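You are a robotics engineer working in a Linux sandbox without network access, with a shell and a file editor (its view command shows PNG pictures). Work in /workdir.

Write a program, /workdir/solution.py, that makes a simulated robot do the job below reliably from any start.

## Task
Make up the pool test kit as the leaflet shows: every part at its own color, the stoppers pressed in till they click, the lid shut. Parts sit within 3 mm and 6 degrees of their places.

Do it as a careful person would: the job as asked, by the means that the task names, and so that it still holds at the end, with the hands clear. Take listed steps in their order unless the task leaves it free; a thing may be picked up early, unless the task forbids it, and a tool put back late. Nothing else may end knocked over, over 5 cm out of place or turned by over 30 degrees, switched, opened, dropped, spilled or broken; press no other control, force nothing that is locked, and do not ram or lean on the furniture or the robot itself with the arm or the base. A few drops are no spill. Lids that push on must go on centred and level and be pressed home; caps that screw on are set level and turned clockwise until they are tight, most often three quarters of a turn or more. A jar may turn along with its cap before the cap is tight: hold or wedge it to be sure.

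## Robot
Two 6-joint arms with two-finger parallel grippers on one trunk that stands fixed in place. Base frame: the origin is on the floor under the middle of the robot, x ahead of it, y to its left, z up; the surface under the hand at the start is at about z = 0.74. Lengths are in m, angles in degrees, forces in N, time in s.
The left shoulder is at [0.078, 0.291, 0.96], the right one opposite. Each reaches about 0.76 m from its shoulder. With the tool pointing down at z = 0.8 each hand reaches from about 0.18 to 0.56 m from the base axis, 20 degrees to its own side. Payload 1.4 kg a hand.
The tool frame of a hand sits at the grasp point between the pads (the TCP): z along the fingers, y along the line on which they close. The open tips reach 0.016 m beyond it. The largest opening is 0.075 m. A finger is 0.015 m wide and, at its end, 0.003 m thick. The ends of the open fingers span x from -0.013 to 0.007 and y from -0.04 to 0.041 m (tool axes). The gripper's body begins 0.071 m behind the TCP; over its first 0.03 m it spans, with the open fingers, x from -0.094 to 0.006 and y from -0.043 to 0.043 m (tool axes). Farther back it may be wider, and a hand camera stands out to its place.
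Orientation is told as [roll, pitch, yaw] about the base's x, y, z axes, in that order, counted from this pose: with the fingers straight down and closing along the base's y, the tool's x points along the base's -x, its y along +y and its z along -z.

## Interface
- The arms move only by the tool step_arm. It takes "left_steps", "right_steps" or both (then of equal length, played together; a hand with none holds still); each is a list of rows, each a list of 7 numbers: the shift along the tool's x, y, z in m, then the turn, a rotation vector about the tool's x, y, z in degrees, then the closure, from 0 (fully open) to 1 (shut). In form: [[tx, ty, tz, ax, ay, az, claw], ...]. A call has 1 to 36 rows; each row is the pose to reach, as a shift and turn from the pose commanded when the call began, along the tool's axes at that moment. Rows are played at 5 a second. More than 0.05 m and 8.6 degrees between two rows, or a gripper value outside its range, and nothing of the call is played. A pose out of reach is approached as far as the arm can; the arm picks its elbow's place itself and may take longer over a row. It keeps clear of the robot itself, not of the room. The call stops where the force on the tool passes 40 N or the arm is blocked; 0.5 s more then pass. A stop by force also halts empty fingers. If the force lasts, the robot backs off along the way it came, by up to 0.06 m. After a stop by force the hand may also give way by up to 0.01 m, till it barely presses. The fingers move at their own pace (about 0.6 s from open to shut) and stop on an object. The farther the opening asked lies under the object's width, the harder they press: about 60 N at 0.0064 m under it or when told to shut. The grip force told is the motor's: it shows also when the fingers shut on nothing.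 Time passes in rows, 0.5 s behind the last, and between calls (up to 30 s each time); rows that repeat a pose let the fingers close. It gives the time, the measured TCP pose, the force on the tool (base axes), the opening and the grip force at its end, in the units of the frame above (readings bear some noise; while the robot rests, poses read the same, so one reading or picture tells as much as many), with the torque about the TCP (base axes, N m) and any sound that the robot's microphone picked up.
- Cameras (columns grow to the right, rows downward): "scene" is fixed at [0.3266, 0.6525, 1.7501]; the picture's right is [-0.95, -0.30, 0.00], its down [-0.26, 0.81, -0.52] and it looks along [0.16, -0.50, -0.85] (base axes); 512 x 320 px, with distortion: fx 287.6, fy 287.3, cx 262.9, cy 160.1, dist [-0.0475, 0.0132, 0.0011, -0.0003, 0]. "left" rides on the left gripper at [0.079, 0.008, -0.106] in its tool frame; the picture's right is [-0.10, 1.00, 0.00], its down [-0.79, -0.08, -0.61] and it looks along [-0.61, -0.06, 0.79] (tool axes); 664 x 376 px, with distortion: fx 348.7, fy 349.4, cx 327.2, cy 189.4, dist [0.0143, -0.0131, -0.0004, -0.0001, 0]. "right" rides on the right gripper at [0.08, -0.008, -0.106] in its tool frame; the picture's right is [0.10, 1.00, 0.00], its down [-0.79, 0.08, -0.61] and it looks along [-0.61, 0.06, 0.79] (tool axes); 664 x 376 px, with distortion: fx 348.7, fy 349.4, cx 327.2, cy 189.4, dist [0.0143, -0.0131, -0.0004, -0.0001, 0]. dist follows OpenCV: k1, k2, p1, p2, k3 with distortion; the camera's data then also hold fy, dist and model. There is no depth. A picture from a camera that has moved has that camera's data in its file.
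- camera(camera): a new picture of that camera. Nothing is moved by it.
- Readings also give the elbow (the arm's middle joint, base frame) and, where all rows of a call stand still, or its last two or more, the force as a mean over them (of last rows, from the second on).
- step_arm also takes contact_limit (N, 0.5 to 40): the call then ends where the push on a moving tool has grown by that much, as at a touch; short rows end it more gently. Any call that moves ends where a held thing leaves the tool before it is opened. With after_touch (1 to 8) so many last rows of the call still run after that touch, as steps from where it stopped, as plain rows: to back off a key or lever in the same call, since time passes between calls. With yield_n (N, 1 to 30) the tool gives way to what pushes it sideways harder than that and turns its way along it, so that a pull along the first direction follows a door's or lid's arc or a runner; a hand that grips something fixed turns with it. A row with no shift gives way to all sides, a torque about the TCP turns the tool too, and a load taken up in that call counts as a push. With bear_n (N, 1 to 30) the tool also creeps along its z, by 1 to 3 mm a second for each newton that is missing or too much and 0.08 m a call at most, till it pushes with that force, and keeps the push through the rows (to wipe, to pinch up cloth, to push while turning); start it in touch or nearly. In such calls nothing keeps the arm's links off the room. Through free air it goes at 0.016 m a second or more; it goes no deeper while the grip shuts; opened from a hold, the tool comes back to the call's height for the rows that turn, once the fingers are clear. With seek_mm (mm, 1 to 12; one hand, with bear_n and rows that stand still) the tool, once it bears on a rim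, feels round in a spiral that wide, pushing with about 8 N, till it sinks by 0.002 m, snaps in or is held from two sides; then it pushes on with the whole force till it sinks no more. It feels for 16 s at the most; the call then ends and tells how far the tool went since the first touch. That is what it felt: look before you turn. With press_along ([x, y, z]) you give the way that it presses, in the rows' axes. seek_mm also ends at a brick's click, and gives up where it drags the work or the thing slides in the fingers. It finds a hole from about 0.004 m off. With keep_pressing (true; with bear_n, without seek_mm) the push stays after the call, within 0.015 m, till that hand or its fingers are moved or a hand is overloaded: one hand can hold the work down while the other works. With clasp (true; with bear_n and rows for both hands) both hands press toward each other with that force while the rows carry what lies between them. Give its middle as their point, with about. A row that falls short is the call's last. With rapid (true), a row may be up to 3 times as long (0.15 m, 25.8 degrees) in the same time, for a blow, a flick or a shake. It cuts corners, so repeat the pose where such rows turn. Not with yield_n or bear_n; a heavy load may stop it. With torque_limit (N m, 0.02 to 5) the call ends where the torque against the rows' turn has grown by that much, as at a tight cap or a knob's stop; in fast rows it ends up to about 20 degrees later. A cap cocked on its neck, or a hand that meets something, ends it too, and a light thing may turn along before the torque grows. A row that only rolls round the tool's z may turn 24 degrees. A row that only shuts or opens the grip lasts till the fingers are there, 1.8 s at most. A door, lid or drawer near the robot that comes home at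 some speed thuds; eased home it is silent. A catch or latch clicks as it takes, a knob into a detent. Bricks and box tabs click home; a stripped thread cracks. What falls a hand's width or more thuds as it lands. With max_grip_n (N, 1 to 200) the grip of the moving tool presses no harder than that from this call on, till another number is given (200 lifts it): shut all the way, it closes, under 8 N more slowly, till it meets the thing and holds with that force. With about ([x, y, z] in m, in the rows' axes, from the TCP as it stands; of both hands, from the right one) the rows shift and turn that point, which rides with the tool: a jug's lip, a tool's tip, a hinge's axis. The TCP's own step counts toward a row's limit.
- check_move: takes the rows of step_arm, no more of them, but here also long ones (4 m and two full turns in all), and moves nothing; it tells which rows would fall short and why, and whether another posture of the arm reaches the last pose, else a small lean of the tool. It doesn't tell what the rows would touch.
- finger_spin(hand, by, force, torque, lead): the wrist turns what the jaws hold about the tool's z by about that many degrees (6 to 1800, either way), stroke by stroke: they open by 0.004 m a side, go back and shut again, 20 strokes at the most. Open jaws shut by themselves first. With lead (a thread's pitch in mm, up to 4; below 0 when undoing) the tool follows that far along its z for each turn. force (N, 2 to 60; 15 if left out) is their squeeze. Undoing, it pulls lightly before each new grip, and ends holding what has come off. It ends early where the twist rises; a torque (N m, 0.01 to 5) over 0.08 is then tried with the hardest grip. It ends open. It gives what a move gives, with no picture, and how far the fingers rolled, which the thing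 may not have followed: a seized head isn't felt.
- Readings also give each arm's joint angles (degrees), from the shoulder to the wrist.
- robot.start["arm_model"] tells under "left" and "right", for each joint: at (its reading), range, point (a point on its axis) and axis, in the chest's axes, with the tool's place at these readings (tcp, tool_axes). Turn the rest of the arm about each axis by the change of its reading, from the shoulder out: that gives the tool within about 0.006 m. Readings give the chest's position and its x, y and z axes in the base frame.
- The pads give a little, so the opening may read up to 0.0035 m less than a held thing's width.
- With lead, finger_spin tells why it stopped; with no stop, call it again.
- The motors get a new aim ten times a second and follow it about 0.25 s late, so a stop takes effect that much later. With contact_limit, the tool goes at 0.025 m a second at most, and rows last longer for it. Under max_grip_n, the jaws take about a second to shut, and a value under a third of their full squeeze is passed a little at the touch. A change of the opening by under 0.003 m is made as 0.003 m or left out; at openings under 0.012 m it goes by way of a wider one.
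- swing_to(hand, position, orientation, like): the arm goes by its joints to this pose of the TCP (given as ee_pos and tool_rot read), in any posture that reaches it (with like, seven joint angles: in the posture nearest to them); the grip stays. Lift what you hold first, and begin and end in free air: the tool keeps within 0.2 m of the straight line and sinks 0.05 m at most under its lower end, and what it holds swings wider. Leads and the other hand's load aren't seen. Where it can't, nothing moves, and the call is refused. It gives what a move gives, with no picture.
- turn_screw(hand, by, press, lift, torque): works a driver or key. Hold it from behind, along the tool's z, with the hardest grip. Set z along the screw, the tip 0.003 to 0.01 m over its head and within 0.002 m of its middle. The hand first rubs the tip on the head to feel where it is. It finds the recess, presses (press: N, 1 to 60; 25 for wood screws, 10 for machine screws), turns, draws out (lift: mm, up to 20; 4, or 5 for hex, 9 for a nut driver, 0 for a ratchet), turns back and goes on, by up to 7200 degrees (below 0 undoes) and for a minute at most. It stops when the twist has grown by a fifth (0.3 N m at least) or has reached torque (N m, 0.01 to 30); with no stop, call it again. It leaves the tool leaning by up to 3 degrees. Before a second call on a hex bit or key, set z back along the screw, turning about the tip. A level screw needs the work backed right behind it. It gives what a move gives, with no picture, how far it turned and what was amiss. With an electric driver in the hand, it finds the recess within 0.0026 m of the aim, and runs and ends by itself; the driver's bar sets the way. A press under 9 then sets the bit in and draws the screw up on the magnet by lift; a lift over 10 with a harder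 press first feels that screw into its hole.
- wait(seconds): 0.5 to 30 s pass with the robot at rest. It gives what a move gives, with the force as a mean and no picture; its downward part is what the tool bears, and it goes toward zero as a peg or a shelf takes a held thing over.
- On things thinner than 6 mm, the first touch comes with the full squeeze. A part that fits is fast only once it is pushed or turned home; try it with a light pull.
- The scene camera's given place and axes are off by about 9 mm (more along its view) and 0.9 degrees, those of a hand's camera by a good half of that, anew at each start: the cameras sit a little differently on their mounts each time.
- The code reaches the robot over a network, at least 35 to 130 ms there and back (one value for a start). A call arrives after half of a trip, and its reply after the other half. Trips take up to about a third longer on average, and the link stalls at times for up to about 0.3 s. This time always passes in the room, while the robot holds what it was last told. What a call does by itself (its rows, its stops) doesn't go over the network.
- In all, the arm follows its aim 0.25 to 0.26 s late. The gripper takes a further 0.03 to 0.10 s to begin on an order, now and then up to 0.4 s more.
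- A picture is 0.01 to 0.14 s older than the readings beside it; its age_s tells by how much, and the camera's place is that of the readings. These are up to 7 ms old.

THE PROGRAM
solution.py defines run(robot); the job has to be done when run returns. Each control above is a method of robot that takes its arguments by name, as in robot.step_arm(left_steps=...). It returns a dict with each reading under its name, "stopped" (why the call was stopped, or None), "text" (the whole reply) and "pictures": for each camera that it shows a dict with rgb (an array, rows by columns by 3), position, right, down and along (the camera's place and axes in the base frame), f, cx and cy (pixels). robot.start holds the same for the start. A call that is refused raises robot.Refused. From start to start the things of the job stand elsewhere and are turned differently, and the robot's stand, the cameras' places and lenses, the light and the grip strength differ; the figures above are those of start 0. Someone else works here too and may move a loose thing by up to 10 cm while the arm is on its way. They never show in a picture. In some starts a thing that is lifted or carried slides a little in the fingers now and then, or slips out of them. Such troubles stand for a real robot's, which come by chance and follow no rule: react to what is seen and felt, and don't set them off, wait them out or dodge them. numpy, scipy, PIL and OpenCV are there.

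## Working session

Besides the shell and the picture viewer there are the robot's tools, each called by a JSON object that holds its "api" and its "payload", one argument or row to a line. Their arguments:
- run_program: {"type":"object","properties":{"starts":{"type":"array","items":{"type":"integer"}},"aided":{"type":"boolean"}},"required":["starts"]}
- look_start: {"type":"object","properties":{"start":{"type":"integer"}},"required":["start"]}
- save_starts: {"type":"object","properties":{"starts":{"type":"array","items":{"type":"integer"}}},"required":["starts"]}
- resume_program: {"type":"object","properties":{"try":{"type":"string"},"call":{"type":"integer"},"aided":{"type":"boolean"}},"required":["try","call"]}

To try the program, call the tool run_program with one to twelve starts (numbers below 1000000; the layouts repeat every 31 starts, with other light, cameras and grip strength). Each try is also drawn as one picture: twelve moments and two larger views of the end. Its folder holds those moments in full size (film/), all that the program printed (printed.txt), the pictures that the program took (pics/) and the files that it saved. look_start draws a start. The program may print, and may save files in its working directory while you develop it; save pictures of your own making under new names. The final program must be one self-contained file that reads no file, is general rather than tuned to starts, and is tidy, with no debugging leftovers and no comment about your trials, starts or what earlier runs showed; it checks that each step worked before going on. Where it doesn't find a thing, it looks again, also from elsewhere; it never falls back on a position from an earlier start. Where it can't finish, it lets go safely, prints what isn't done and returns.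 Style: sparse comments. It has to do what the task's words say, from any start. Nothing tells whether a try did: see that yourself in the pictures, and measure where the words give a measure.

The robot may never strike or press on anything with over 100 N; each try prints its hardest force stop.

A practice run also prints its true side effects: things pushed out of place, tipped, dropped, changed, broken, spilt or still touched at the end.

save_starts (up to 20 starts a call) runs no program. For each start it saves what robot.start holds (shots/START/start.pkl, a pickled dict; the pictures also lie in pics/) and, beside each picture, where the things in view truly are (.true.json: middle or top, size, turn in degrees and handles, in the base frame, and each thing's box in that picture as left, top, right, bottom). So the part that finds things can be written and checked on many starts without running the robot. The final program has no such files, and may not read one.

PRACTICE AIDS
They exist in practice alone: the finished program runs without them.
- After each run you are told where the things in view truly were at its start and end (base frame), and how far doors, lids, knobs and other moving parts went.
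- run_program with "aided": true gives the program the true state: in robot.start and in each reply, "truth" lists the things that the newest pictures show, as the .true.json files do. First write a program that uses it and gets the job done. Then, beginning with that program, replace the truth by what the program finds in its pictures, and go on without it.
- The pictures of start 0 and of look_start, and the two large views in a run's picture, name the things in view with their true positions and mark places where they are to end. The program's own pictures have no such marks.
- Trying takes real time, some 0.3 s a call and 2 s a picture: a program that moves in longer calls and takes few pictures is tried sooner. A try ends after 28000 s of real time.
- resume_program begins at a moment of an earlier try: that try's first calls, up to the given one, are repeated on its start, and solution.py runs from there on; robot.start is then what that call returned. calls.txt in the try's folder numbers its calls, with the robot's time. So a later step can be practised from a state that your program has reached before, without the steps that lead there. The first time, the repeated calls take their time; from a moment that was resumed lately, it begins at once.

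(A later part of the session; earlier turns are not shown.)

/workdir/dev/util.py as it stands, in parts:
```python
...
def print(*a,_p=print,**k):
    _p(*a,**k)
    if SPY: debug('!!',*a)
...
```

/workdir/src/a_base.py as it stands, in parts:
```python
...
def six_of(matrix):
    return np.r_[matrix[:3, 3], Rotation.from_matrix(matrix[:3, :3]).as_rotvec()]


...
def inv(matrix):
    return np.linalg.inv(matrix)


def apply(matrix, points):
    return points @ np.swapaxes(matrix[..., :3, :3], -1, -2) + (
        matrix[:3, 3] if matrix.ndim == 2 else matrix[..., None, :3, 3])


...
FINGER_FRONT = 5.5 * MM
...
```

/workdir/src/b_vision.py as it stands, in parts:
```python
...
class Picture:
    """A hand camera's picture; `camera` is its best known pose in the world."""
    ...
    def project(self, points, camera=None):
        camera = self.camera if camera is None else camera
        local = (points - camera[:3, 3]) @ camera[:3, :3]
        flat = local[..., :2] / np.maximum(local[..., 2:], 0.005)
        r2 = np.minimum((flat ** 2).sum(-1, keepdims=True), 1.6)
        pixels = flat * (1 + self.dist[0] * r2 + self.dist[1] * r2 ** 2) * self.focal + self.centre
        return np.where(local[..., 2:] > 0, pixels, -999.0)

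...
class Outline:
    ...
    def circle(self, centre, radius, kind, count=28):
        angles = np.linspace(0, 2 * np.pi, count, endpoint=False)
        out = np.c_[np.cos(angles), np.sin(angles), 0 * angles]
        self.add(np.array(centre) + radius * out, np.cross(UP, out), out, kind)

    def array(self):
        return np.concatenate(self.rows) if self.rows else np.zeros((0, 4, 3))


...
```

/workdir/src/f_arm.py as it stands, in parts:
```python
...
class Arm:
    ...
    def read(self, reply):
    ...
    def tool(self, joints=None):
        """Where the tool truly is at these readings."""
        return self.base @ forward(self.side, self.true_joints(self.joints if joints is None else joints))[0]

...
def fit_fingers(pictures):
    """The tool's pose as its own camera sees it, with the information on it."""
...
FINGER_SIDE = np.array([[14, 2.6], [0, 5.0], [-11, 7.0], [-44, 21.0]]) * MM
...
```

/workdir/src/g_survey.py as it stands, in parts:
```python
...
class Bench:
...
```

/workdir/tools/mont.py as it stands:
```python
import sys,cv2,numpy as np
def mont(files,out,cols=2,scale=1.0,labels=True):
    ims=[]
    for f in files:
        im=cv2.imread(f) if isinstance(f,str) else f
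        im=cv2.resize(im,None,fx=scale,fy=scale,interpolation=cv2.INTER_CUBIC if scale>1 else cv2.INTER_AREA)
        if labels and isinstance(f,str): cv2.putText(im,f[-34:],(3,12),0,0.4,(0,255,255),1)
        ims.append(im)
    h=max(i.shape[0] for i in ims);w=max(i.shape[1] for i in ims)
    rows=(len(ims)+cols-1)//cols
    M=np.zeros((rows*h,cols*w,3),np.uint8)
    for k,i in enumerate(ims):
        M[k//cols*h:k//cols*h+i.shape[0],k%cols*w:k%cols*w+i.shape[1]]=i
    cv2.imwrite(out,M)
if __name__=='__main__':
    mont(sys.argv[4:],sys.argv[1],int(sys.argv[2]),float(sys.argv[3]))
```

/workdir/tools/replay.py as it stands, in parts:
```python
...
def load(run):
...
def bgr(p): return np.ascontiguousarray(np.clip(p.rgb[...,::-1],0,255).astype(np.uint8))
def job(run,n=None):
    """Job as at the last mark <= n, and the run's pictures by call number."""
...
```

View /workdir/v/m.png

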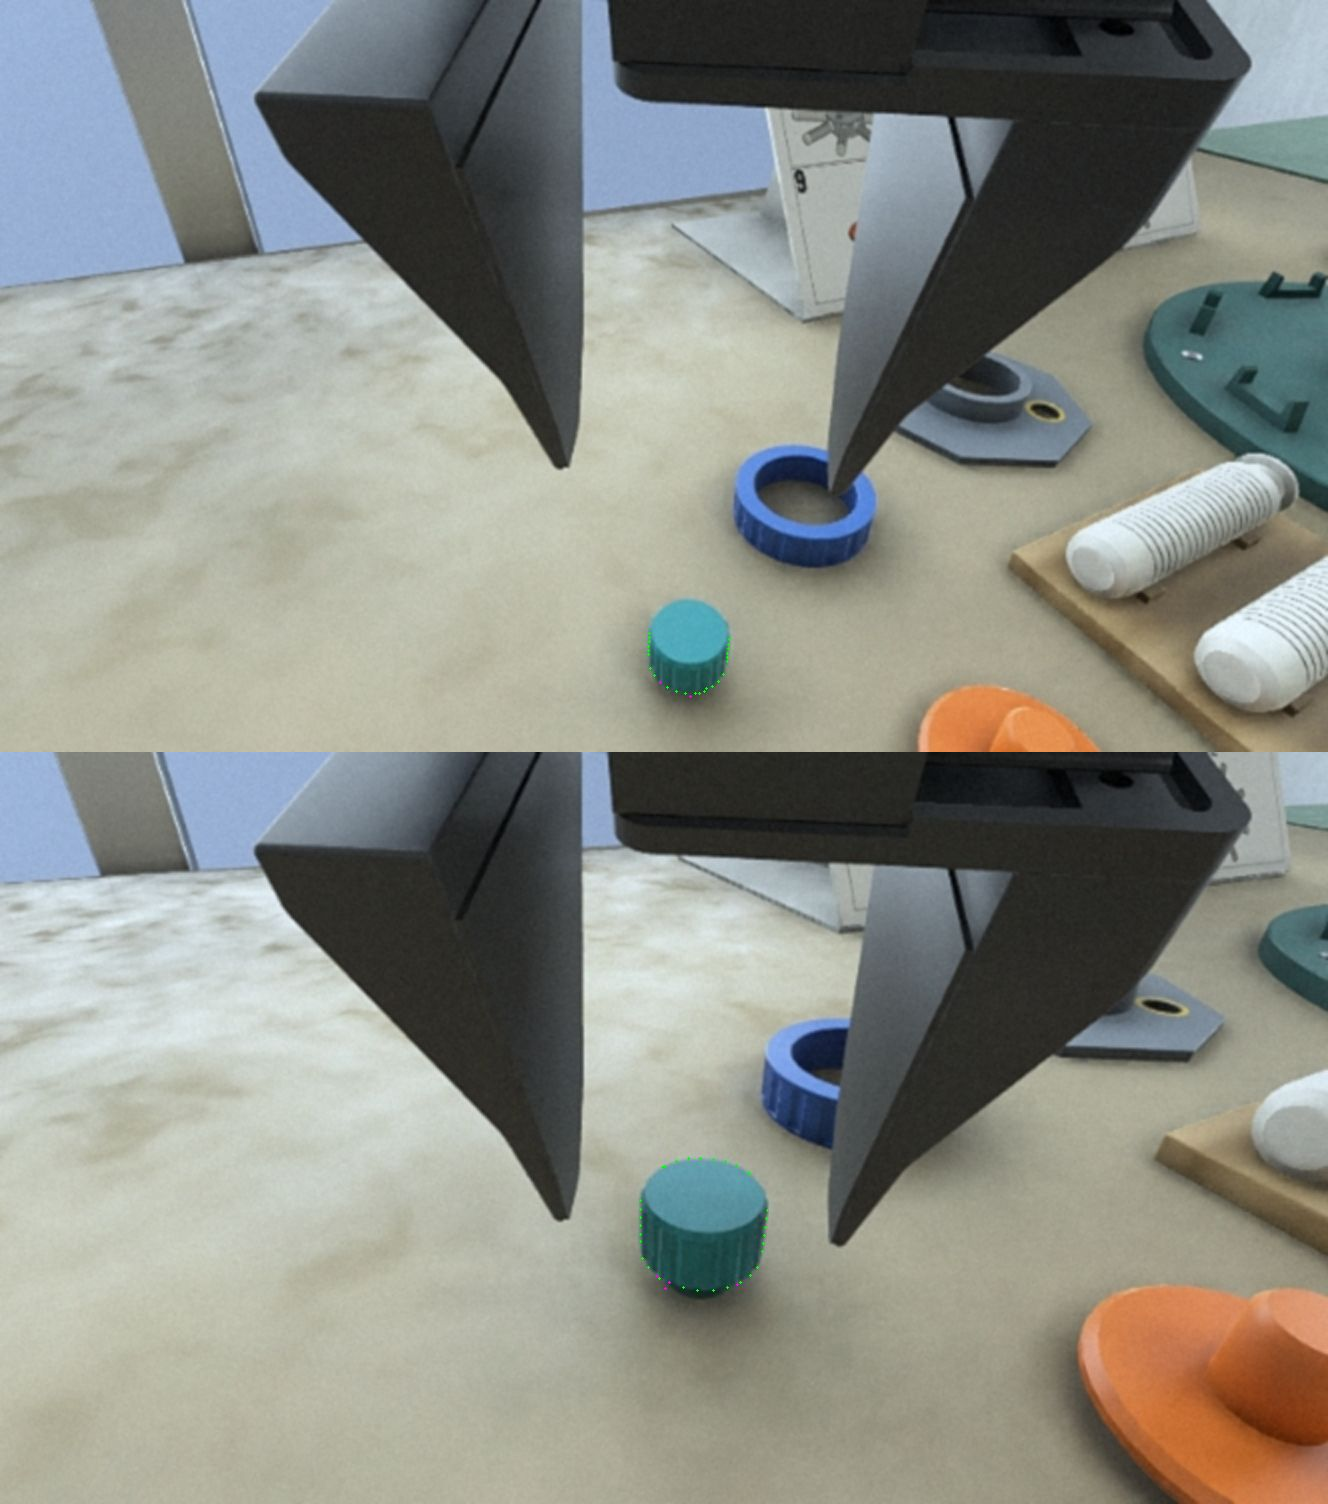

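```bash
cd /workdir; head -12 runs/051_start17/debug.txt | cut -c1-260; cat src/g_survey.py; cd tools; python3 - <<'EOF'
import pickle,glob,numpy as np
np.set_printoptions(precision=1,suppress=True,linewidth=200)
for f in sorted(glob.glob('/workdir/runs/05[01]*/log.pkl')):
    L=pickle.load(open(f,'rb'))
    print(f[14:25],[ (e[3][:3,3]*1e3, np.degrees(e[2])) for e in L['errors']])
EOF
```

```text
[31 5s] left 298 8 119
[56 9s] right 421 16 118
[56 11s] cost 114.539 148
[56 11s] survey 10 0.161 0.041
[88 14s]  candidates yellow ['0.86 0.288,0.227 0', '0.50 0.292,0.220 0']
[88 14s]  candidates orange ['0.72 0.565,0.124 0']
[88 15s]  candidates red ['0.76 0.468,0.385 0']
[88 15s]  candidates purple ['0.81 0.588,0.331 0']
[88 15s]  candidates blue ['0.82 0.510,0.172 0']
[88 16s]  candidates green ['0.83 0.473,0.292 0']
[88 16s]  candidates pink ['0.87 0.436,0.210 0', '0.25 0.547,0.064 0']
[88 17s]  candidates black ['0.72 0.366,0.192 0']
# ---------------------------------------------------------------- the bench and how to look at it

SURVEYED = np.array([(x, y, TABLE + 0.035) for x in np.arange(0.18, 0.83, 0.04) for y in np.arange(-0.58, 0.61, 0.04)])


class Bench:
    def __init__(self, robot):
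        self.arms = [Arm(robot, name) for name in ('left', 'right')]
        self.case, self.lid, self.free_depth = None, LID_OPEN, 0.24
        self.pictures = []
        self.random = np.random.default_rng(1)

    def other(self, arm):
        return self.arms[arm is self.arms[0]]

    def leaflet_space(self):
        """The back of the table, where the leaflet stands."""
        return solid(self.case, (self.free_depth, -0.08, 0), (0.6, 0.7, 0.32))

    def fixed_solids(self, arm, other_parked=False):
        other = self.other(arm)
        solids = arm_solids(other, home(other) if other_parked else other.joints)
        if self.case is None:
            return solids + [solid(shift(z=TABLE), (0.38, -1, 0), (1, 1, 0.21))]
        return solids + case_solids(self.case) + lid_solids(self.case, self.lid) + [self.leaflet_space()]

    def move(self, arm, goal):
        """Goes to these readings, over the heads of the things on the table."""
        if not np.isfinite(goal).all():
            raise Trouble(f'out of the {arm.name} arm\'s reach')
        arm.case_seen = None
        arm.follow(route(arm, goal, [[CROSSBAR], self.fixed_solids(arm), [table_solid(THINGS_TOP - 0.015)]], self.random))
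        if np.linalg.norm(arm.miss(arm.tool(goal))) > 0.012:
            debug('missed', arm.miss(arm.tool(goal)) * 1e3, np.degrees(goal), extras(arm.reply))

    def park(self, arm):
        if travel(arm.joints, home(arm)) > 0.1:
            self.move(arm, home(arm))

    def look(self, arm):
        self.pictures.append(arm.look())
        return self.pictures[-1]

    def views(self, arm, target, nearest, farthest, count=700, solids=()):
        """Joint readings and camera poses from which `target` shows in the free part of the picture."""
        def between(low, high):
            return self.random.uniform(low, high, count)
        offset = target - shoulder(arm.side)
        axes = tool_axes(np.arctan2(offset[1], offset[0]) + between(-1.6, 1.6), between(-0.6, 0.9), between(-0.3, 0.3))
        sight = unit(np.c_[between(-0.25, 0.25), between(-0.3, -0.12), np.ones(count)]) @ arm.lens[:3, :3].T
        local = arm.lens[:3, 3] + between(nearest, farthest)[:, None] * sight
        joints = arm.joints_for(pose(axes, target - np.einsum('nij,nj->ni', axes, local)))
        joints = joints[(strain(joints) < 1) & (joint_margin(joints) > rad(5)) & (abs(arm.tool(joints)[:, 1, 3]) < 0.6)]
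        solids = [*solids, *self.fixed_solids(arm, not solids), table_solid(THINGS_TOP)]
        joints = joints[room_for(arm, joints, 0.0, solids) > 0.025]
        return joints, arm.tool(joints) @ arm.lens

    def screens(self):
        """The big things that can stand in a camera's way."""
        x, y = CASE_HALF
        return [solid(lid_frame(self.case, self.lid), (-LID_LENGTH, -y, 0), (0, y, LID_DEPTH)), KEEP_OUT[0]]

    def first_look(self):
        for arm in self.arms:
            arm.set_gap(0)
            self.park(arm)
        for x, y in itertools.product((0.42, 0.3, 0.55), (0.1, -0.1, 0.3, -0.3)):
            arm, target = self.arms[y < 0], np.array([x, y, TABLE])
            joints, cameras = self.views(arm, target, 0.35, 0.45)
            if len(joints):
                self.park(self.other(arm))
                self.move(arm, joints[np.argmin(travel(arm.joints, joints))])
                fit = find_case(self.look(arm))
                if fit:
                    self.case = standing(*fit.pose[:2, 3], yaw_of(fit.pose))
                    return
        raise Stuck('the case was not found')

    def coverage(self, arm, cameras, points, sharp, screens):
        """How well each point (columns) shows from each camera pose (rows) of this arm, its fingers shut."""
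        sample_picture = next(p for p in self.pictures if p.arm is arm)
        local = apply(inv(cameras), points)
        shown = sample_picture.shows(sample_picture.project(local, np.eye(4)))
        shown &= unhidden(cameras[:, None, :3, 3], points, screens or self.screens())
        return shown * np.minimum(sharp / np.linalg.norm(local, axis=-1), 1) ** 2

    def survey(self, points, pictures=(), sharp=0.42, most=12, screens=None):
        """Takes pictures until every point has been seen well from two directions."""
        def directions(cameras):
            return unit(cameras[:, None, :3, 3] - points).astype(np.float32)

        options = []
        for arm in self.arms:
            targets = points[self.random.permutation(len(points))[:12]]
            found = [self.views(arm, target, 0.6 * sharp, 0.5, 1800 // len(targets)) for target in targets]
            joints, cameras = (np.concatenate(column)[::2] for column in zip(*found))
            if len(joints):
                options.append([arm, joints, self.coverage(arm, cameras, points, sharp, screens), directions(cameras)])
        need, plan = np.full(len(points), 2.0), []

        def note(quality, direction):
            need[:] = np.maximum(need - quality, 0)
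            for option in options:
                novelty = np.minimum(np.linalg.norm(option[3] - direction, axis=-1) / 0.4, 1)
                option[2] = option[2] * (1 - quality * (1 - novelty))

        for picture in pictures:
            camera = picture.camera[None]
            note(0.5 * self.coverage(picture.arm, camera, points, sharp, screens)[0], directions(camera)[0])
        while options and len(plan) < most:
            gains = [(np.minimum(option[2], need) * need).sum(1) for option in options]
            k = np.argmax([gain.max() for gain in gains])
            if gains[k].max() < 0.02 * len(points):
                break
            arm, joints, quality, direction = (options[k][0], *(column[gains[k].argmax()] for column in options[k][1:]))
            plan.append((arm, joints))
            note(quality, direction)
        debug('survey', len(plan), (need > 0.5).mean(), (need > 1.2).mean())
        return [picture for arm in self.arms for picture in self.tour(arm, [q for a, q in plan if a is arm])]

    def tour(self, arm, views):
        pictures = []
        if views:
            self.park(self.other(arm))
            arm.claw = 1.0
        while views:
            with contextlib.suppress(Trouble):
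                self.move(arm, views.pop(np.argmin(travel(arm.joints, np.array(views)))))
            pictures.append(self.look(arm))
        return pictures

    def calibrate(self):
        sightings, fingers = [], {}
        wells = apply(self.case, np.array([well_centre(name) for name in ('teal', 'red', 'yellow', 'pink')]))
        for arm in self.arms:
            joints, cameras = self.views(arm, wells.mean(0), 0.22, 0.42, 3000)
            offsets = cameras[:, :3, 3] - wells.mean(0)
            joints = joints[unhidden(cameras[:, None, :3, 3], wells, self.screens()).all(1) & (unit(offsets)[:, 2] > 0.62)]
            chosen = [joints[np.argmin(travel(joints, np.median(joints, 0)))]]
            while len(chosen) < 8:
                chosen.append(joints[np.argmax(np.min([np.linalg.norm(joints - q, axis=1) for q in chosen], 0))])
            for picture in self.tour(arm, chosen):
                fit = find_case(picture)
                if fit:
                    sightings.append((picture, inv(fit.pose) @ picture.camera, fit.information))
            fingers[arm], fit = fit_fingers([p for p in self.pictures if p.arm is arm])
            debug(arm.name, len(joints), len(sightings), fit.hits)
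        self.case, result = calibrate(self.arms, sightings, self.case, fingers)
        debug('cost', result.cost, len(result.fun))
        for picture in self.pictures:
            picture.locate()
        self.balance_colours()

    def balance_colours(self):
        plate = apply(self.case, np.array([(0.028, y, PLATE) for y in (-0.091, -0.043, 0.003, 0.049, 0.095)]))
        for arm in self.arms:
            seen = [(p, p.project(plate)) for p in self.pictures if p.arm is arm and unit(p.eye - plate[2])[2] > 0.55]
            colours = np.concatenate([sample(p.rgb, pixels)[p.shows(pixels)] for p, pixels in seen])
            arm.balance = (200 / np.median(colours, 0)).astype(np.float32)


050_start10 [(array([  81.8,   13.3, -104.1]), array([-2.3, -0.5, -0.4, -3.1, -0.5, -1.9])), (array([  74.9,  -13.2, -108.9]), array([-2.7, -0.4,  0.4,  2.8,  0.5,  0.9]))]
050_start4/ [(array([ 74.1,   3.8, -95.5]), array([-1.2,  0.6, -0.3, -1. , -0.8,  1.3])), (array([  83.9,   -7.4, -110.5]), array([-0.2, -0.1,  0.4,  0.9, -1.1, -0.9]))]
050_start5/ [(array([  82.5,    0.4, -112. ]), array([-1.5, -0.2, -0.5, -1.1,  2.5, -3.6])), (array([  77.2,   -8.4, -108.4]), array([ 0.2, -0.6,  0.4, -0.8, -1.3, -0.9]))]
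051_start15 [(array([  84.4,    8.4, -116.9]), array([-2.9,  0.6, -1.2, -2.5,  0.2,  0.1])), (array([  85.8,   -2.7, -113.5]), array([-3.1,  0.7,  0.2,  2.8,  1. , -5.1]))]
051_start16 [(array([  85.4,    2.6, -115.1]), array([ 2.1,  0.3, -0.3,  1.5, -3.6,  0.8])), (array([  90.1,  -13.2, -111.4]), array([ 0.9, -0.4, -0.3, -0.7,  0.2, -2.7]))]
051_start17 [(array([  78.2,    9.9, -106.1]), array([ 2.6, -0.4,  0.3,  4. , -0.8,  2.4])), (array([  71.9,   -3.8, -112. ]), array([ 3.1, -0.5, -0.3, -2.5, -0.4,  0.8]))]
051_start18 [(array([  79.6,    9.5, -108.4]), array([-1. , -0.1, -0.3, -2.1, -1. ,  1. ])), (array([  76.6,   -8.5, -110.7]), array([-1.6, -0.1,  0.4,  0.5,  1.3, -0.2]))]
051_start19 [(array([  85.6,    5.6, -111.4]), array([ 2. , -0.7,  1.2,  2.8, -0.4, -1.2])), (array([  79.6,   -7.8, -114.1]), array([ 1.2, -0.4, -0.1, -0. ,  1.6,  0.7]))]
```

```bash
cd /workdir/tools; cat replay.py; cat ../src/b_vision.py | sed -n 1,181p
```

```text
import sys,pickle,types,importlib
sys.path.insert(0,'/workdir');sys.path.insert(0,'/workdir/tools')
import solution as S
from solution import *
from mont import mont
def load(run):
    L=pickle.load(open(f'/workdir/runs/{run}/log.pkl','rb'))
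    robot=types.SimpleNamespace(start=L['start'])
    b=Bench(robot)
    if L.get('errors'):
        for a,e in zip(b.arms,L['errors']): a.base,a.sag,a.zeros,a.lens=e[:4]
    b.case=L.get('case')
    for e in L['log']:
        a=b.arms[e['h']=='right'];a.read(e['r']);d=dict(e['pic']);d['rgb']=cv2.imdecode(d['rgb'],1)
        p=Picture(d,a);p.n=e['n'];b.pictures.append(p)
    if b.case is not None: b.balance_colours()
    return b,L
def bgr(p): return np.ascontiguousarray(np.clip(p.rgb[...,::-1],0,255).astype(np.uint8))
def job(run,n=None):
    """Job as at the last mark <= n, and the run's pictures by call number."""
    L=pickle.load(open(f'/workdir/runs/{run}/log.pkl','rb'))
    j=Job(types.SimpleNamespace(start=L['start']));ms=sorted(L['marks'])
    restore(j,pickle.loads(L['marks'][max([m for m in ms if m<=(n or 0)] or ms[:1])]));pics={}
    for e in L['log']:
        a=j.arms[e['h']=='right'];a.read(e['r']);d=dict(e['pic']);d['rgb']=cv2.imdecode(d['rgb'],1)
        pics[e['n']]=Picture(d,a);pics[e['n']].truth=e.get('truth')
    return j,pics,L
# ---------------------------------------------------------------- pictures

def sample(image, pixels):
    flat = np.clip(np.nan_to_num(pixels.reshape(1, -1, 2)), -9, 9999).astype(np.float32)
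    parts = [cv2.remap(image, flat[:, i:i + 30000], None, cv2.INTER_LINEAR, borderMode=cv2.BORDER_REPLICATE)[0]
             for i in range(0, flat.shape[1], 30000)]
    return np.concatenate(parts or [np.zeros(0, image.dtype)]).reshape(pixels.shape[:-1] + image.shape[2:])


def log_colour(rgb):
    return np.log(np.asarray(rgb, np.float32) + 12)


class Picture:
    """A hand camera's picture; `camera` is its best known pose in the world."""

    def __init__(self, data, arm):
        self.rgb = np.ascontiguousarray(data['rgb'], np.uint8)
        self.focal = np.array([data['f'], data.get('fy', data['f'])])
        self.centre = np.array([data['cx'], data['cy']])
        self.dist = np.array(data.get('dist', np.zeros(5)), float)
        self.size = np.array(self.rgb.shape[1::-1])
        self.arm, self.joints, self.gap = arm, arm.joints, arm.gap
        self.locate()

    def locate(self):
        self.camera = self.arm.tool(self.joints) @ self.arm.lens
        self.hand = np.zeros(self.rgb.shape[:2], np.uint8)
        self.paint(self.hand, hand_pieces(self.gap), self.tool, 4)

    @property
    def tool(self):
        return self.camera @ inv(self.arm.lens)

    @property
    def eye(self):
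        return self.camera[:3, 3]

    def project(self, points, camera=None):
        camera = self.camera if camera is None else camera
        local = (points - camera[:3, 3]) @ camera[:3, :3]
        flat = local[..., :2] / np.maximum(local[..., 2:], 0.005)
        r2 = np.minimum((flat ** 2).sum(-1, keepdims=True), 1.6)
        pixels = flat * (1 + self.dist[0] * r2 + self.dist[1] * r2 ** 2) * self.focal + self.centre
        return np.where(local[..., 2:] > 0, pixels, -999.0)

    def on_plane(self, pixels, height):
        flat = (np.asarray(pixels, float) - self.centre) / self.focal
        r2 = (flat ** 2).sum(-1, keepdims=True)
        flat = flat / (1 + self.dist[0] * r2 + self.dist[1] * r2 ** 2)
        rays = np.concatenate([flat, np.ones_like(r2)], -1) @ self.camera[:3, :3].T
        return self.eye + rays * (height - self.eye[2]) / np.minimum(rays[..., 2:], -1e-3)

    def paint(self, mask, pieces, frame, grow):
        for piece in pieces:
            points = apply(frame, piece)
            points = points[(points - self.eye) @ self.camera[:3, 2] > 0.01]
            if len(points) > 2:
                hull = cv2.convexHull(self.project(points).round().astype(np.int32))
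                cv2.fillConvexPoly(mask, hull, 255)
                if grow:
                    cv2.polylines(mask, [hull], True, 255, 2 * grow)

    def colours(self, pixels):
        return sample(self.rgb, pixels) * self.arm.balance

    def shows(self, pixels, hidden=None):
        inside = ((pixels > 2) & (pixels < self.size - 3)).all(-1)
        return inside & (sample(self.hand if hidden is None else hidden, pixels) < 1)


class Outline:
    """Points on a thing's edges, each with the edge's direction, the way out across it, and its kind."""

    def __init__(self):
        self.rows = []

    def add(self, points, along, outward, kind):
        points = np.atleast_2d(points)
        columns = [np.broadcast_to(np.asarray(c, float), (len(points), 3)) for c in (points, along, outward, kind)]
        self.rows.append(np.stack(columns, 1))

    def line(self, start, end, outward, kind, spacing=0.004):
        start, end = np.array(start, float), np.array(end, float)
        count = max(2, int(np.linalg.norm(end - start) / spacing))
        self.add(start + (np.arange(count)[:, None] + 0.5) / count * (end - start), unit(end - start), outward, kind)

    def circle(self, centre, radius, kind, count=28):
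        angles = np.linspace(0, 2 * np.pi, count, endpoint=False)
        out = np.c_[np.cos(angles), np.sin(angles), 0 * angles]
        self.add(np.array(centre) + radius * out, np.cross(UP, out), out, kind)

    def array(self):
        return np.concatenate(self.rows) if self.rows else np.zeros((0, 4, 3))


def find_edges(picture, frame, outline, reach, hidden, judge):
    """Searches across each edge point; `judge` rates the colour steps met on the way."""
    points = apply(frame, outline[:, 0])
    pixels = picture.project(points)
    along = picture.project(points + 1e-4 * outline[:, 1] @ frame[:3, :3].T) - pixels
    out = picture.project(points + 1e-3 * outline[:, 2] @ frame[:3, :3].T) - pixels
    normals = unit(along[:, ::-1] * [-1, 1])
    breadth = (normals * out).sum(1)
    normals *= np.sign(breadth)[:, None]
    usable = picture.shows(pixels, hidden) & (abs(breadth) > 0.25)
    outline, pixels, normals = outline[usable], pixels[usable], normals[usable]
    if not usable.any():
        return outline, pixels, normals, 0
    offsets = np.arange(-reach - 3, reach + 3.01, 0.25)
    track = pixels[:, None] + normals[:, None] * offsets[:, None]
    colours = picture.colours(track)
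    centres = np.arange(12, len(offsets) - 12)
    rating = judge(log_colour(colours), centres, outline[:, 3])
    best = (rating * np.exp(-0.5 * (offsets[centres] / reach) ** 2)).argmax(1)
    rows = np.arange(len(best))[:, None]
    at = centres[best][:, None]
    window = at + np.arange(-5, 6)
    contrast = unit(colours[rows, at + 4] - colours[rows, at - 4])
    slope = ((colours[rows, window + 2] - colours[rows, window - 2]) * contrast).sum(2)
    slope = np.maximum(slope - 0.5 * slope.max(1, keepdims=True), 0) + 1e-6
    found = (slope * offsets[window]).sum(1) / slope.sum(1)
    good = rating[rows[:, 0], best] > 0.2
    return outline[good], (pixels + normals * found[:, None])[good], normals[good], usable.sum()


def known_step(logs, centres, steps):
    """Rates steps against the change of log colour that each edge should show."""
    axis = steps - 0.6 * steps.mean(1, keepdims=True)
    axis = axis / (axis * steps).sum(1, keepdims=True)
    level = (logs * axis[:, None]).sum(2)
    return np.minimum(level[:, centres + 3] - level[:, centres - 3], 1.5)


class Fit:
    """A thing's pose from its edges, held near a prior pose by `spread`.

    Blur and shading make a thing look fatter or thinner, by about `slack` pixels.
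    """

    def __init__(self, picture, prior, spread, outline_at, judge, hidden=None, reaches=(5, 3, 2, 1.5), slack=0.01):
        weight = np.eye(7) / slack ** 2
        weight[:6, :6] = inv(covariance(spread))
        self.pose, swell = prior, 0.0
        for reach in reaches:
            edges, pixels, normals, self.tried = find_edges(
                picture, self.pose, outline_at(self.pose), reach, hidden, judge)
            scale = max(0.45, reach / 3)

            def misses(frame):
                return ((picture.project(apply(frame, edges[:, 0])) - pixels) * normals).sum(1) + swell

            for _ in range(4):
                miss = misses(self.pose)
                slopes = np.stack([(misses(self.pose @ step(d)) - miss) / 1e-5 for d in np.eye(6) * 1e-5]
                                  + [np.ones(len(miss))], 1)
                trust = 1 / (1 + (miss / scale) ** 2) / (2 * scale) ** 2
                doubt = inv(slopes.T @ (slopes * trust[:, None]) + weight)
                change = doubt @ (slopes.T @ (trust * miss) + weight @ np.r_[six_of(inv(prior) @ self.pose), swell])
                self.pose, swell = self.pose @ step(-change[:6]), swell - change[6]
        self.edges, self.pixels, self.miss, self.swell = edges, pixels, misses(self.pose), swell
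        self.hits = int((abs(self.miss) < 0.9).sum())
        self.share = self.hits / max(self.tried, 1)
        self.covariance = doubt[:6, :6]
        self.information = inv(self.covariance) - weight[:6, :6] + np.eye(6)


def best_fit(fits):
    """The first fit that is plainly right, or else the best."""
    best = None
    for fit in fits:
        if best is None or fit.share > best.share:
            best = fit
        if best.share > 0.85:
            break
    return best


WIDE_AND_NARROW = ((8, 4, 2, 1.5), (16, 8, 4, 2, 1.5), (4, 2, 1.5))
```

```bash
cd /workdir/tools; rm -f ../v/m.png; cat > g1.py <<'EOF'
from replay import *
out=[]
for run,n in (('051_start17',408),('051_start17',435),('051_start17',590)):
    j,pics,L=job(run,n)
    p=pics[n]
    im=cv2.resize(bgr(p),None,fx=3,fy=3,interpolation=cv2.INTER_CUBIC)
    for s in(1,-1):
        pts=np.array([(FINGER_FRONT,s*(p.gap/2+t),z) for z,t in FINGER_SIDE]+[(FINGER_FRONT,s*p.gap/2,z) for z in(.0155,0,-.01)]+[(-.006,s*p.gap/2,.0155)])
        for u in p.project(apply(p.tool,pts)): cv2.circle(im,tuple((3*u+1).astype(int)),2,(0,0,255),-1)
    out.append(im[::-1,::-1][200:950,600:1400].copy())
    part=j.parts['teal stopper']
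    print(n,p.gap,p.focal,p.tool[:3,3],np.degrees(p.joints))
mont(out,'/workdir/v/m.png',2)
EOF
python3 g1.py; grep -n -E "yellow stopper" -A8 ../runs/051_start17/debug.txt | tail -75 | cut -c1-170
```

```text
408 0.0501 [348.7 349.4] [ 0.51 -0.52  0.77] [-29.08  54.01 -17.    36.42  -1.44   2.61]
435 0.0498 [348.7 349.4] [ 0.53 -0.54  0.77] [-31.72  55.72 -19.53  35.2   11.81 -27.59]
590 0.0501 [348.7 349.4] [ 0.33 -0.26  0.76] [-10.64  35.95  28.02  42.3   15.9   50.23]
21:[97 55s]  candidates yellow stopper ['0.82 0.303,-0.303 0', '0.62 0.286,0.233 0', '0.00 0.551,-0.179 0']
22-[97 55s]  candidates red stopper ['0.80 0.302,-0.374 0', '0.51 0.466,0.388 0']
23-[97 58s]  plan 0.567 entry 0.26 own 0.0 station 0 1
24-[97 58s] yellow right tilt 30.0 0.026 lid False open 0.05
25-[100 58s]  seen 0.913 94 [-0.17 -5.33 -0.44  1.13  1.14  0.03]
26-[103 58s]  seen 0.798 87 [ 0.71  1.73 -0.77 -0.99  1.53  0.71]
27-[104 58s]  gap 25.2 36.3 [-1.5 -2.6  0.2]
28-[107 58s]  held 0.67 73 0.217 [-2.45 -0.21 -0.75 -1.69  7.97  0.21] true [0.302, 0.215, 0.889] tilt 0 z [0.846, 0.932]
29-[107 58s]  plan 0.062 entry 0.0 own 0.0 station 0 1
--
434:[797 500s] yellow stopper right tilt 10.0 0.024 lid False open 0.048
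435-[801 500s]  seen 0.957 22 [ 3.23  0.85 -0.17  0.06  0.15 -0.02]
436-[804 501s]  seen 0.84 21 [ 0.45  0.31 -0.6  -0.17 -0.26  0.05]
437-[805 501s]  gap 0.0 44.0 [-0.2 -0.5  1.7]
438:[806 501s] !! yellow stopper: the fingers missed it.
439-[807 501s] survey 5 0.0 0.0
440:[824 509s]  candidates yellow stopper ['0.47 0.328,-0.306 0', '0.41 0.337,-0.297 2', '0.37 0.343,-0.309 2']
441-[824 509s] survey 2 0.0 0.0
442-[830 518s]  closer ['0.80 0.331,-0.307 0']
443-[830 522s]  plan 2.035 entry 0.082 own 0.8 station 0 1
444:[830 522s] yellow stopper right tilt 15.0 0.024 lid False open 0.048
445-[833 522s]  seen 0.667 16 [-3.24 -0.54 -0.08  0.15  0.08  0.01]
446-[836 522s]  seen 0.353 12 [ 0.92 -0.12 -0.49 -0.14 -0.24  0.  ]
447-[837 522s]  gap 0.0 40.1 [0.  0.1 0.7]
448:[838 522s] !! yellow stopper: the fingers missed it.
449-[839 523s] survey 5 0.021 0.0
450:[856 531s]  candidates yellow stopper ['0.75 0.336,-0.312 0', '0.68 0.325,-0.309 2', '0.45 0.345,-0.323 2']
451-[856 531s] survey 2 0.0 0.0
452-[862 539s]  closer ['0.78 0.326,-0.309 2']
453-[862 540s]  plan 9.821 entry 6.554 own 2.8 station 0 1
454:[862 540s] yellow stopper right tilt 70.0 0.024 lid False open 0.048
455-[865 540s]  seen 1.0 37 [  1.15   0.19   0.79  -0.03 -17.76  -0.  ]
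456-[869 541s]  seen 0.83 39 [-0.46  0.03  3.24 -0.36 -8.31 -0.  ]
457-[871 541s]  gap 21.9 58.0 [ 0.7  1.  -0.8]
458-[874 541s]  held 0.854 35 -0.11 [ 0.23 -0.06  0.01 -0.41 -2.09 -0.01] true [0.322, -0.328, 0.86] tilt 90 z [0.845, 0.875]
459-[874 541s]  plan 0.454 entry 0.0 own 0.0 station 0 1
460-[877 541s]  watcher 0.812 1.0 [-0.24  0.09  0.06]
461-[879 541s]  held 0.756 31 -0.136 [ 0.33 -0.11  0.04  0.19 -1.08 -0.19] true [0.322, -0.328, 0.86] tilt 90 z [0.845, 0.875]
462-[879 542s]  case right 0.0 0 [0. 0. 0. 0. 0. 0.]
--
515:[934 546s] !! yellow stopper: it is not seen in its place.
516-[934 547s] survey 4 0.0 0.0
517:[948 548s]  candidates yellow stopper []
518-[948 548s]  closer []
519-[948 548s] survey 6 0.512 0.268
520:[968 556s]  candidates yellow stopper ['0.12 0.757,0.200 2', '0.05 0.728,0.230 2', '-0.01 0.734,0.212 2']
521-[968 556s]  closer []
522-[968 557s] survey 12 0.208 0.063
523:[1006 576s]  candidates yellow stopper ['0.07 0.122,0.416 2', '0.03 0.116,0.396 2', '0.01 0.138,0.397 2']
524-[1006 576s]  closer []
525:[1006 576s] !! Stopped: the yellow stopper was not found. Not done: yellow stopper, red stopper, the lid.
```

View /workdir/v/m.png

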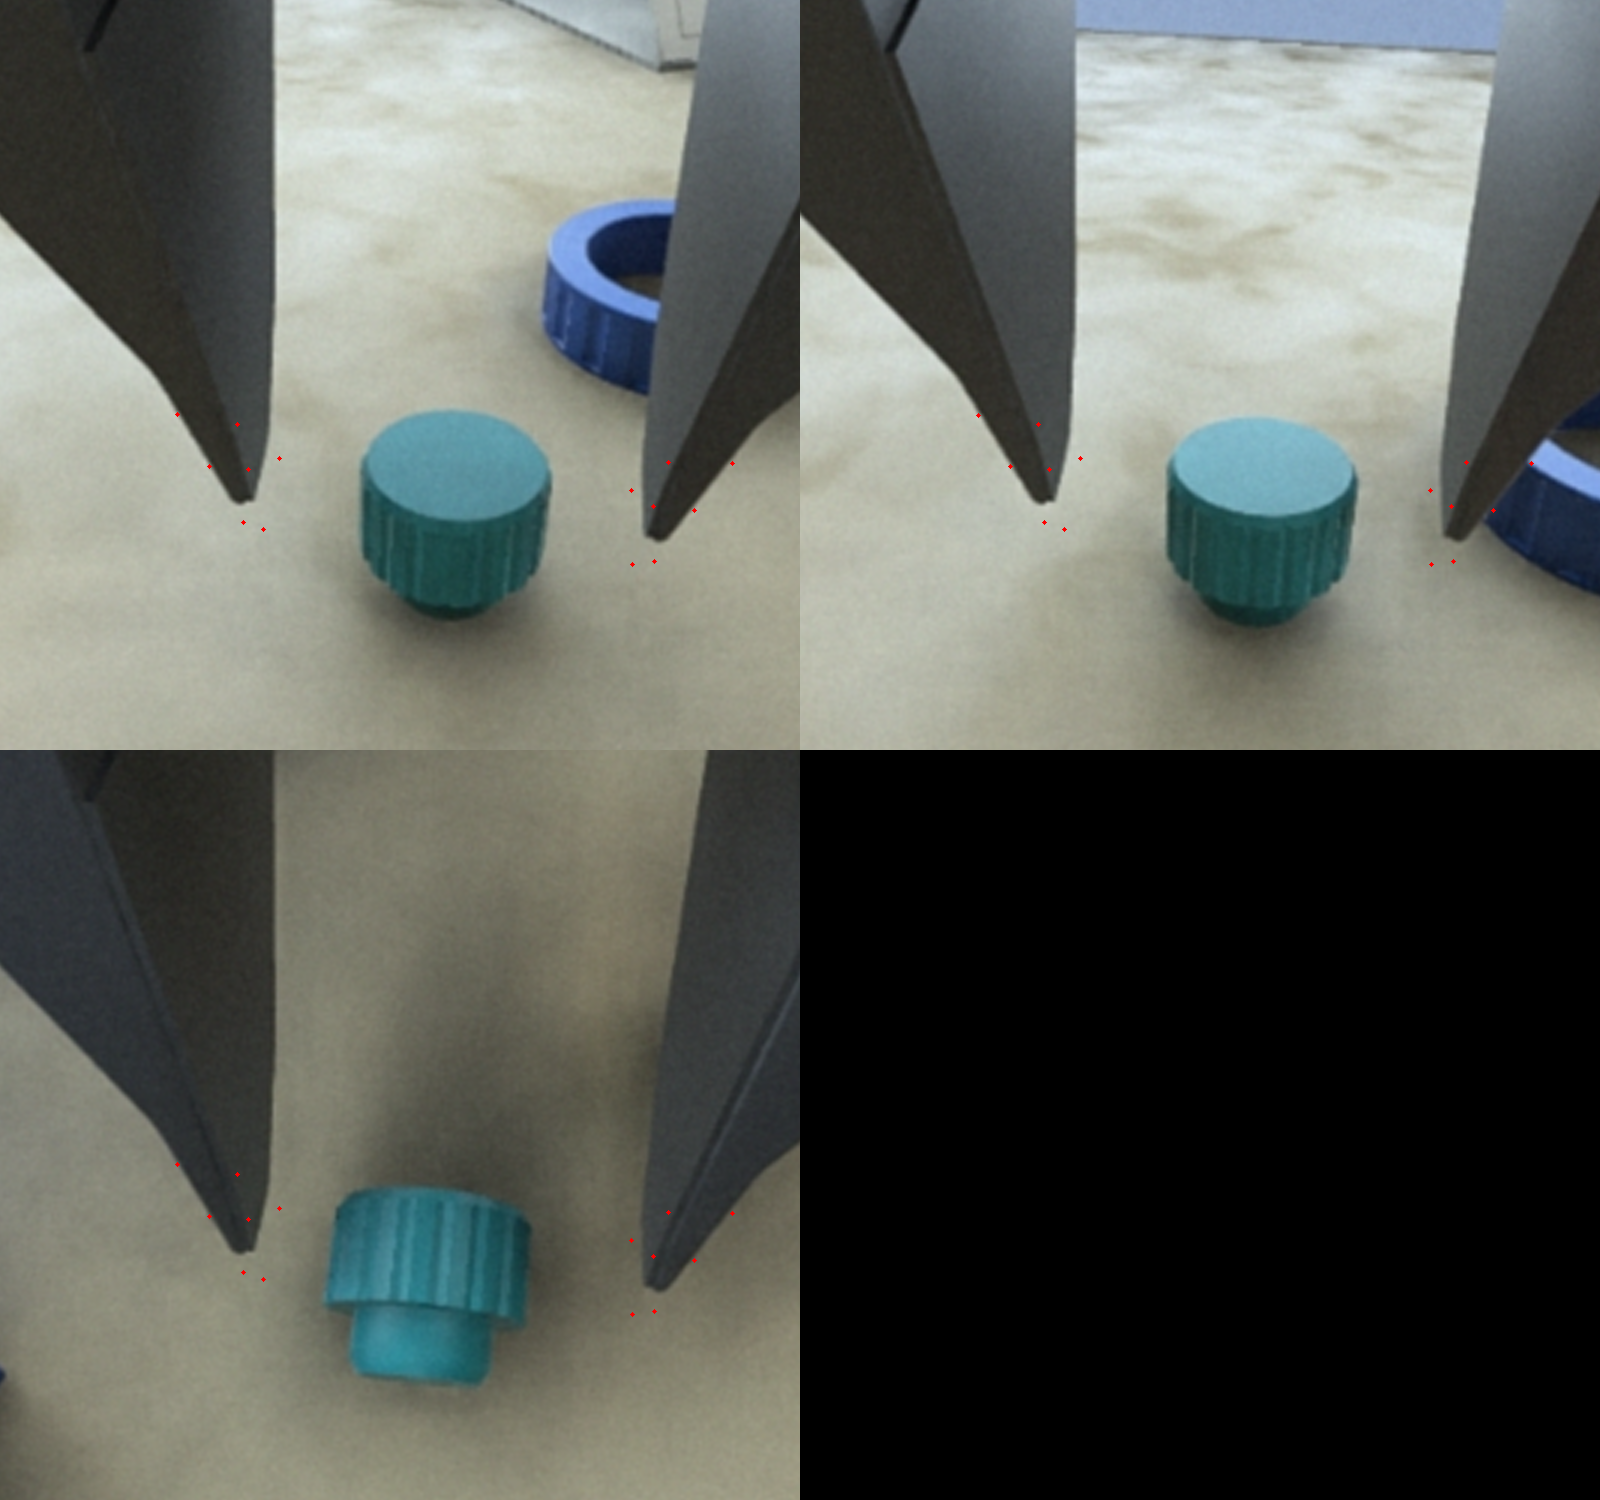

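```bash
cd /workdir/tools; rm -f ../v/m.png; cat > g2.py <<'EOF'
from replay import *
import glob
out=[]
for run in ('051_start17','051_start16','051_start19'):
    L=pickle.load(open(f'/workdir/runs/{run}/log.pkl','rb'))
    b=Bench(types.SimpleNamespace(start=L['start']))
    for a in b.arms:
        ps=[]
        for e in L['log']:
            if e['h']==a.name and e['n']<=57:
                a.read(e['r']);d=dict(e['pic']);d['rgb']=cv2.imdecode(d['rgb'],1);ps.append(Picture(d,a))
        t,fit=fit_fingers(ps)
        print(run,a.name,len(ps),ps[0].gap,inv(t)[:3,3]*1e3,fit.hits,fit.tried,np.sqrt(np.diag(fit.covariance))*1e3,six_of(a.given_lens@t)*1e3)
        im=cv2.resize(np.percentile([p.rgb for p in ps],75,axis=0).astype(np.uint8)[...,::-1],None,fx=3,fy=3,interpolation=cv2.INTER_CUBIC)
        for u,m in zip(ps[0].project(apply(fit.pose,fit.edges[:,0])),fit.miss): cv2.circle(im,tuple((3*u+1).round().astype(int)),2,(0,255,0) if abs(m)<.9 else (255,0,255),-1)
        out.append(im[::-1,::-1][100:850,750:1250].copy())
mont(out,'/workdir/v/m.png',3)
EOF
python3 g2.py; grep -n "FINGER\|def hand_pieces" -A0 ../src/a_base.py ../src/e_space.py; grep -n "def hand_pieces" -A22 ../src/*.py | cut -d- -f3-
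```

```text
051_start17 left 9 0.0 [  82.81    9.54 -105.96] 119 122 [ 1.39  0.18  2.2   2.74  6.07 10.08] [ -2.04  -0.72  -0.18 -12.42   0.9    2.31]
051_start17 right 8 0.0 [  79.15   -2.76 -114.85] 118 122 [ 1.43  0.09  2.57  3.01  6.05 10.02] [-0.21 -6.21  7.82  0.46 -1.49  2.02]
051_start16 left 9 0.0 [  87.      2.61 -115.77] 120 122 [ 1.53  0.09  2.48  2.91  6.31 10.08] [-6.7   4.56  9.54  5.11 -0.6  -0.17]
051_start16 right 8 0.0 [  90.69  -13.19 -110.93] 109 122 [ 1.75  0.29  2.59  2.92  6.82 10.19] [-11.81   4.26   3.97   3.89  -5.14  -1.01]
051_start19 left 9 0.0 [  86.87    6.17 -112.16] 120 122 [ 1.52  0.14  2.41  2.82  6.47 10.09] [-6.28 -0.2   6.49  7.86  5.42 -1.57]
051_start19 right 8 0.0 [  80.99   -7.86 -114.59] 115 122 [ 1.47  0.18  2.53  3.14  6.07 10.04] [-2.83  0.19  7.75 -2.79 -2.5   0.32]
../src/a_base.py:224:FINGER = np.array([[15.5, -6, 2.5], [0, -19, 5], [-11, -27, 7], [-30, -40, 15], [-48, -56, 23],
--
../src/a_base.py:226:FINGER_FRONT = 5.5 * MM
--
../src/a_base.py:231:    return np.interp(-z, -FINGER[:, 0], FINGER[:, 1]), np.interp(-z, -FINGER[:, 0], FINGER[:, 2])
--
../src/a_base.py:234:def hand_pieces(gap):
--
../src/a_base.py:238:        cuts = [[(x, sign * (gap / 2 + y), z) for x in (far, FINGER_FRONT) for y in (0, thick)]
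../src/a_base.py:239:                for z, far, thick in FINGER]
--
../src/a_base.py:252:        count = int((FINGER_FRONT - far) / max(1.4 * radius, 0.005)) + 1
../src/a_base.py:253:        for x in np.linspace(far + radius, FINGER_FRONT - radius, count):
../src/a_base.py:234:def hand_pieces(gap):
    """The fingers and their rails as convex point sets in the tool frame."""
    pieces = []
    for sign in (1, -1):
        cuts = [[(x, sign * (gap / 2 + y), z) for x in (far, FINGER_FRONT) for y in (0, thick)]
                for z, far, thick in FINGER]
        pieces += [np.array(a + b) for a, b in zip(cuts[:-2], cuts[1:])]
    half = max(0.05, gap / 2 + 0.025)
    return pieces + [np.array(list(itertools.product((-0.094, 0.007), (-half, half), (-0.061, -0.085))))]


@functools.lru_cache(64)
def hand_spheres(gap):
    """The whole hand as rows of x, y, z and radius in the tool frame."""
    spheres = []
    for z in np.array([15, 9, 2, -6, -14, -23, -33, -44, -55]) * MM:
        far, thick = finger_cut(z)
        radius = thick / 2
        count = int((FINGER_FRONT - far) / max(1.4 * radius, 0.005)) + 1
        for x in np.linspace(far + radius, FINGER_FRONT - radius, count):
            spheres += [(x, sign * (gap / 2 + radius), z, radius) for sign in (1, -1)]
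    half = max(0.046, gap / 2 + 0.025) - 0.012
    spheres += [(x, y, -0.073, 0.013) for x in np.linspace(-0.083, -0.005, 5) for y in np.linspace(-half, half, 6)]
```

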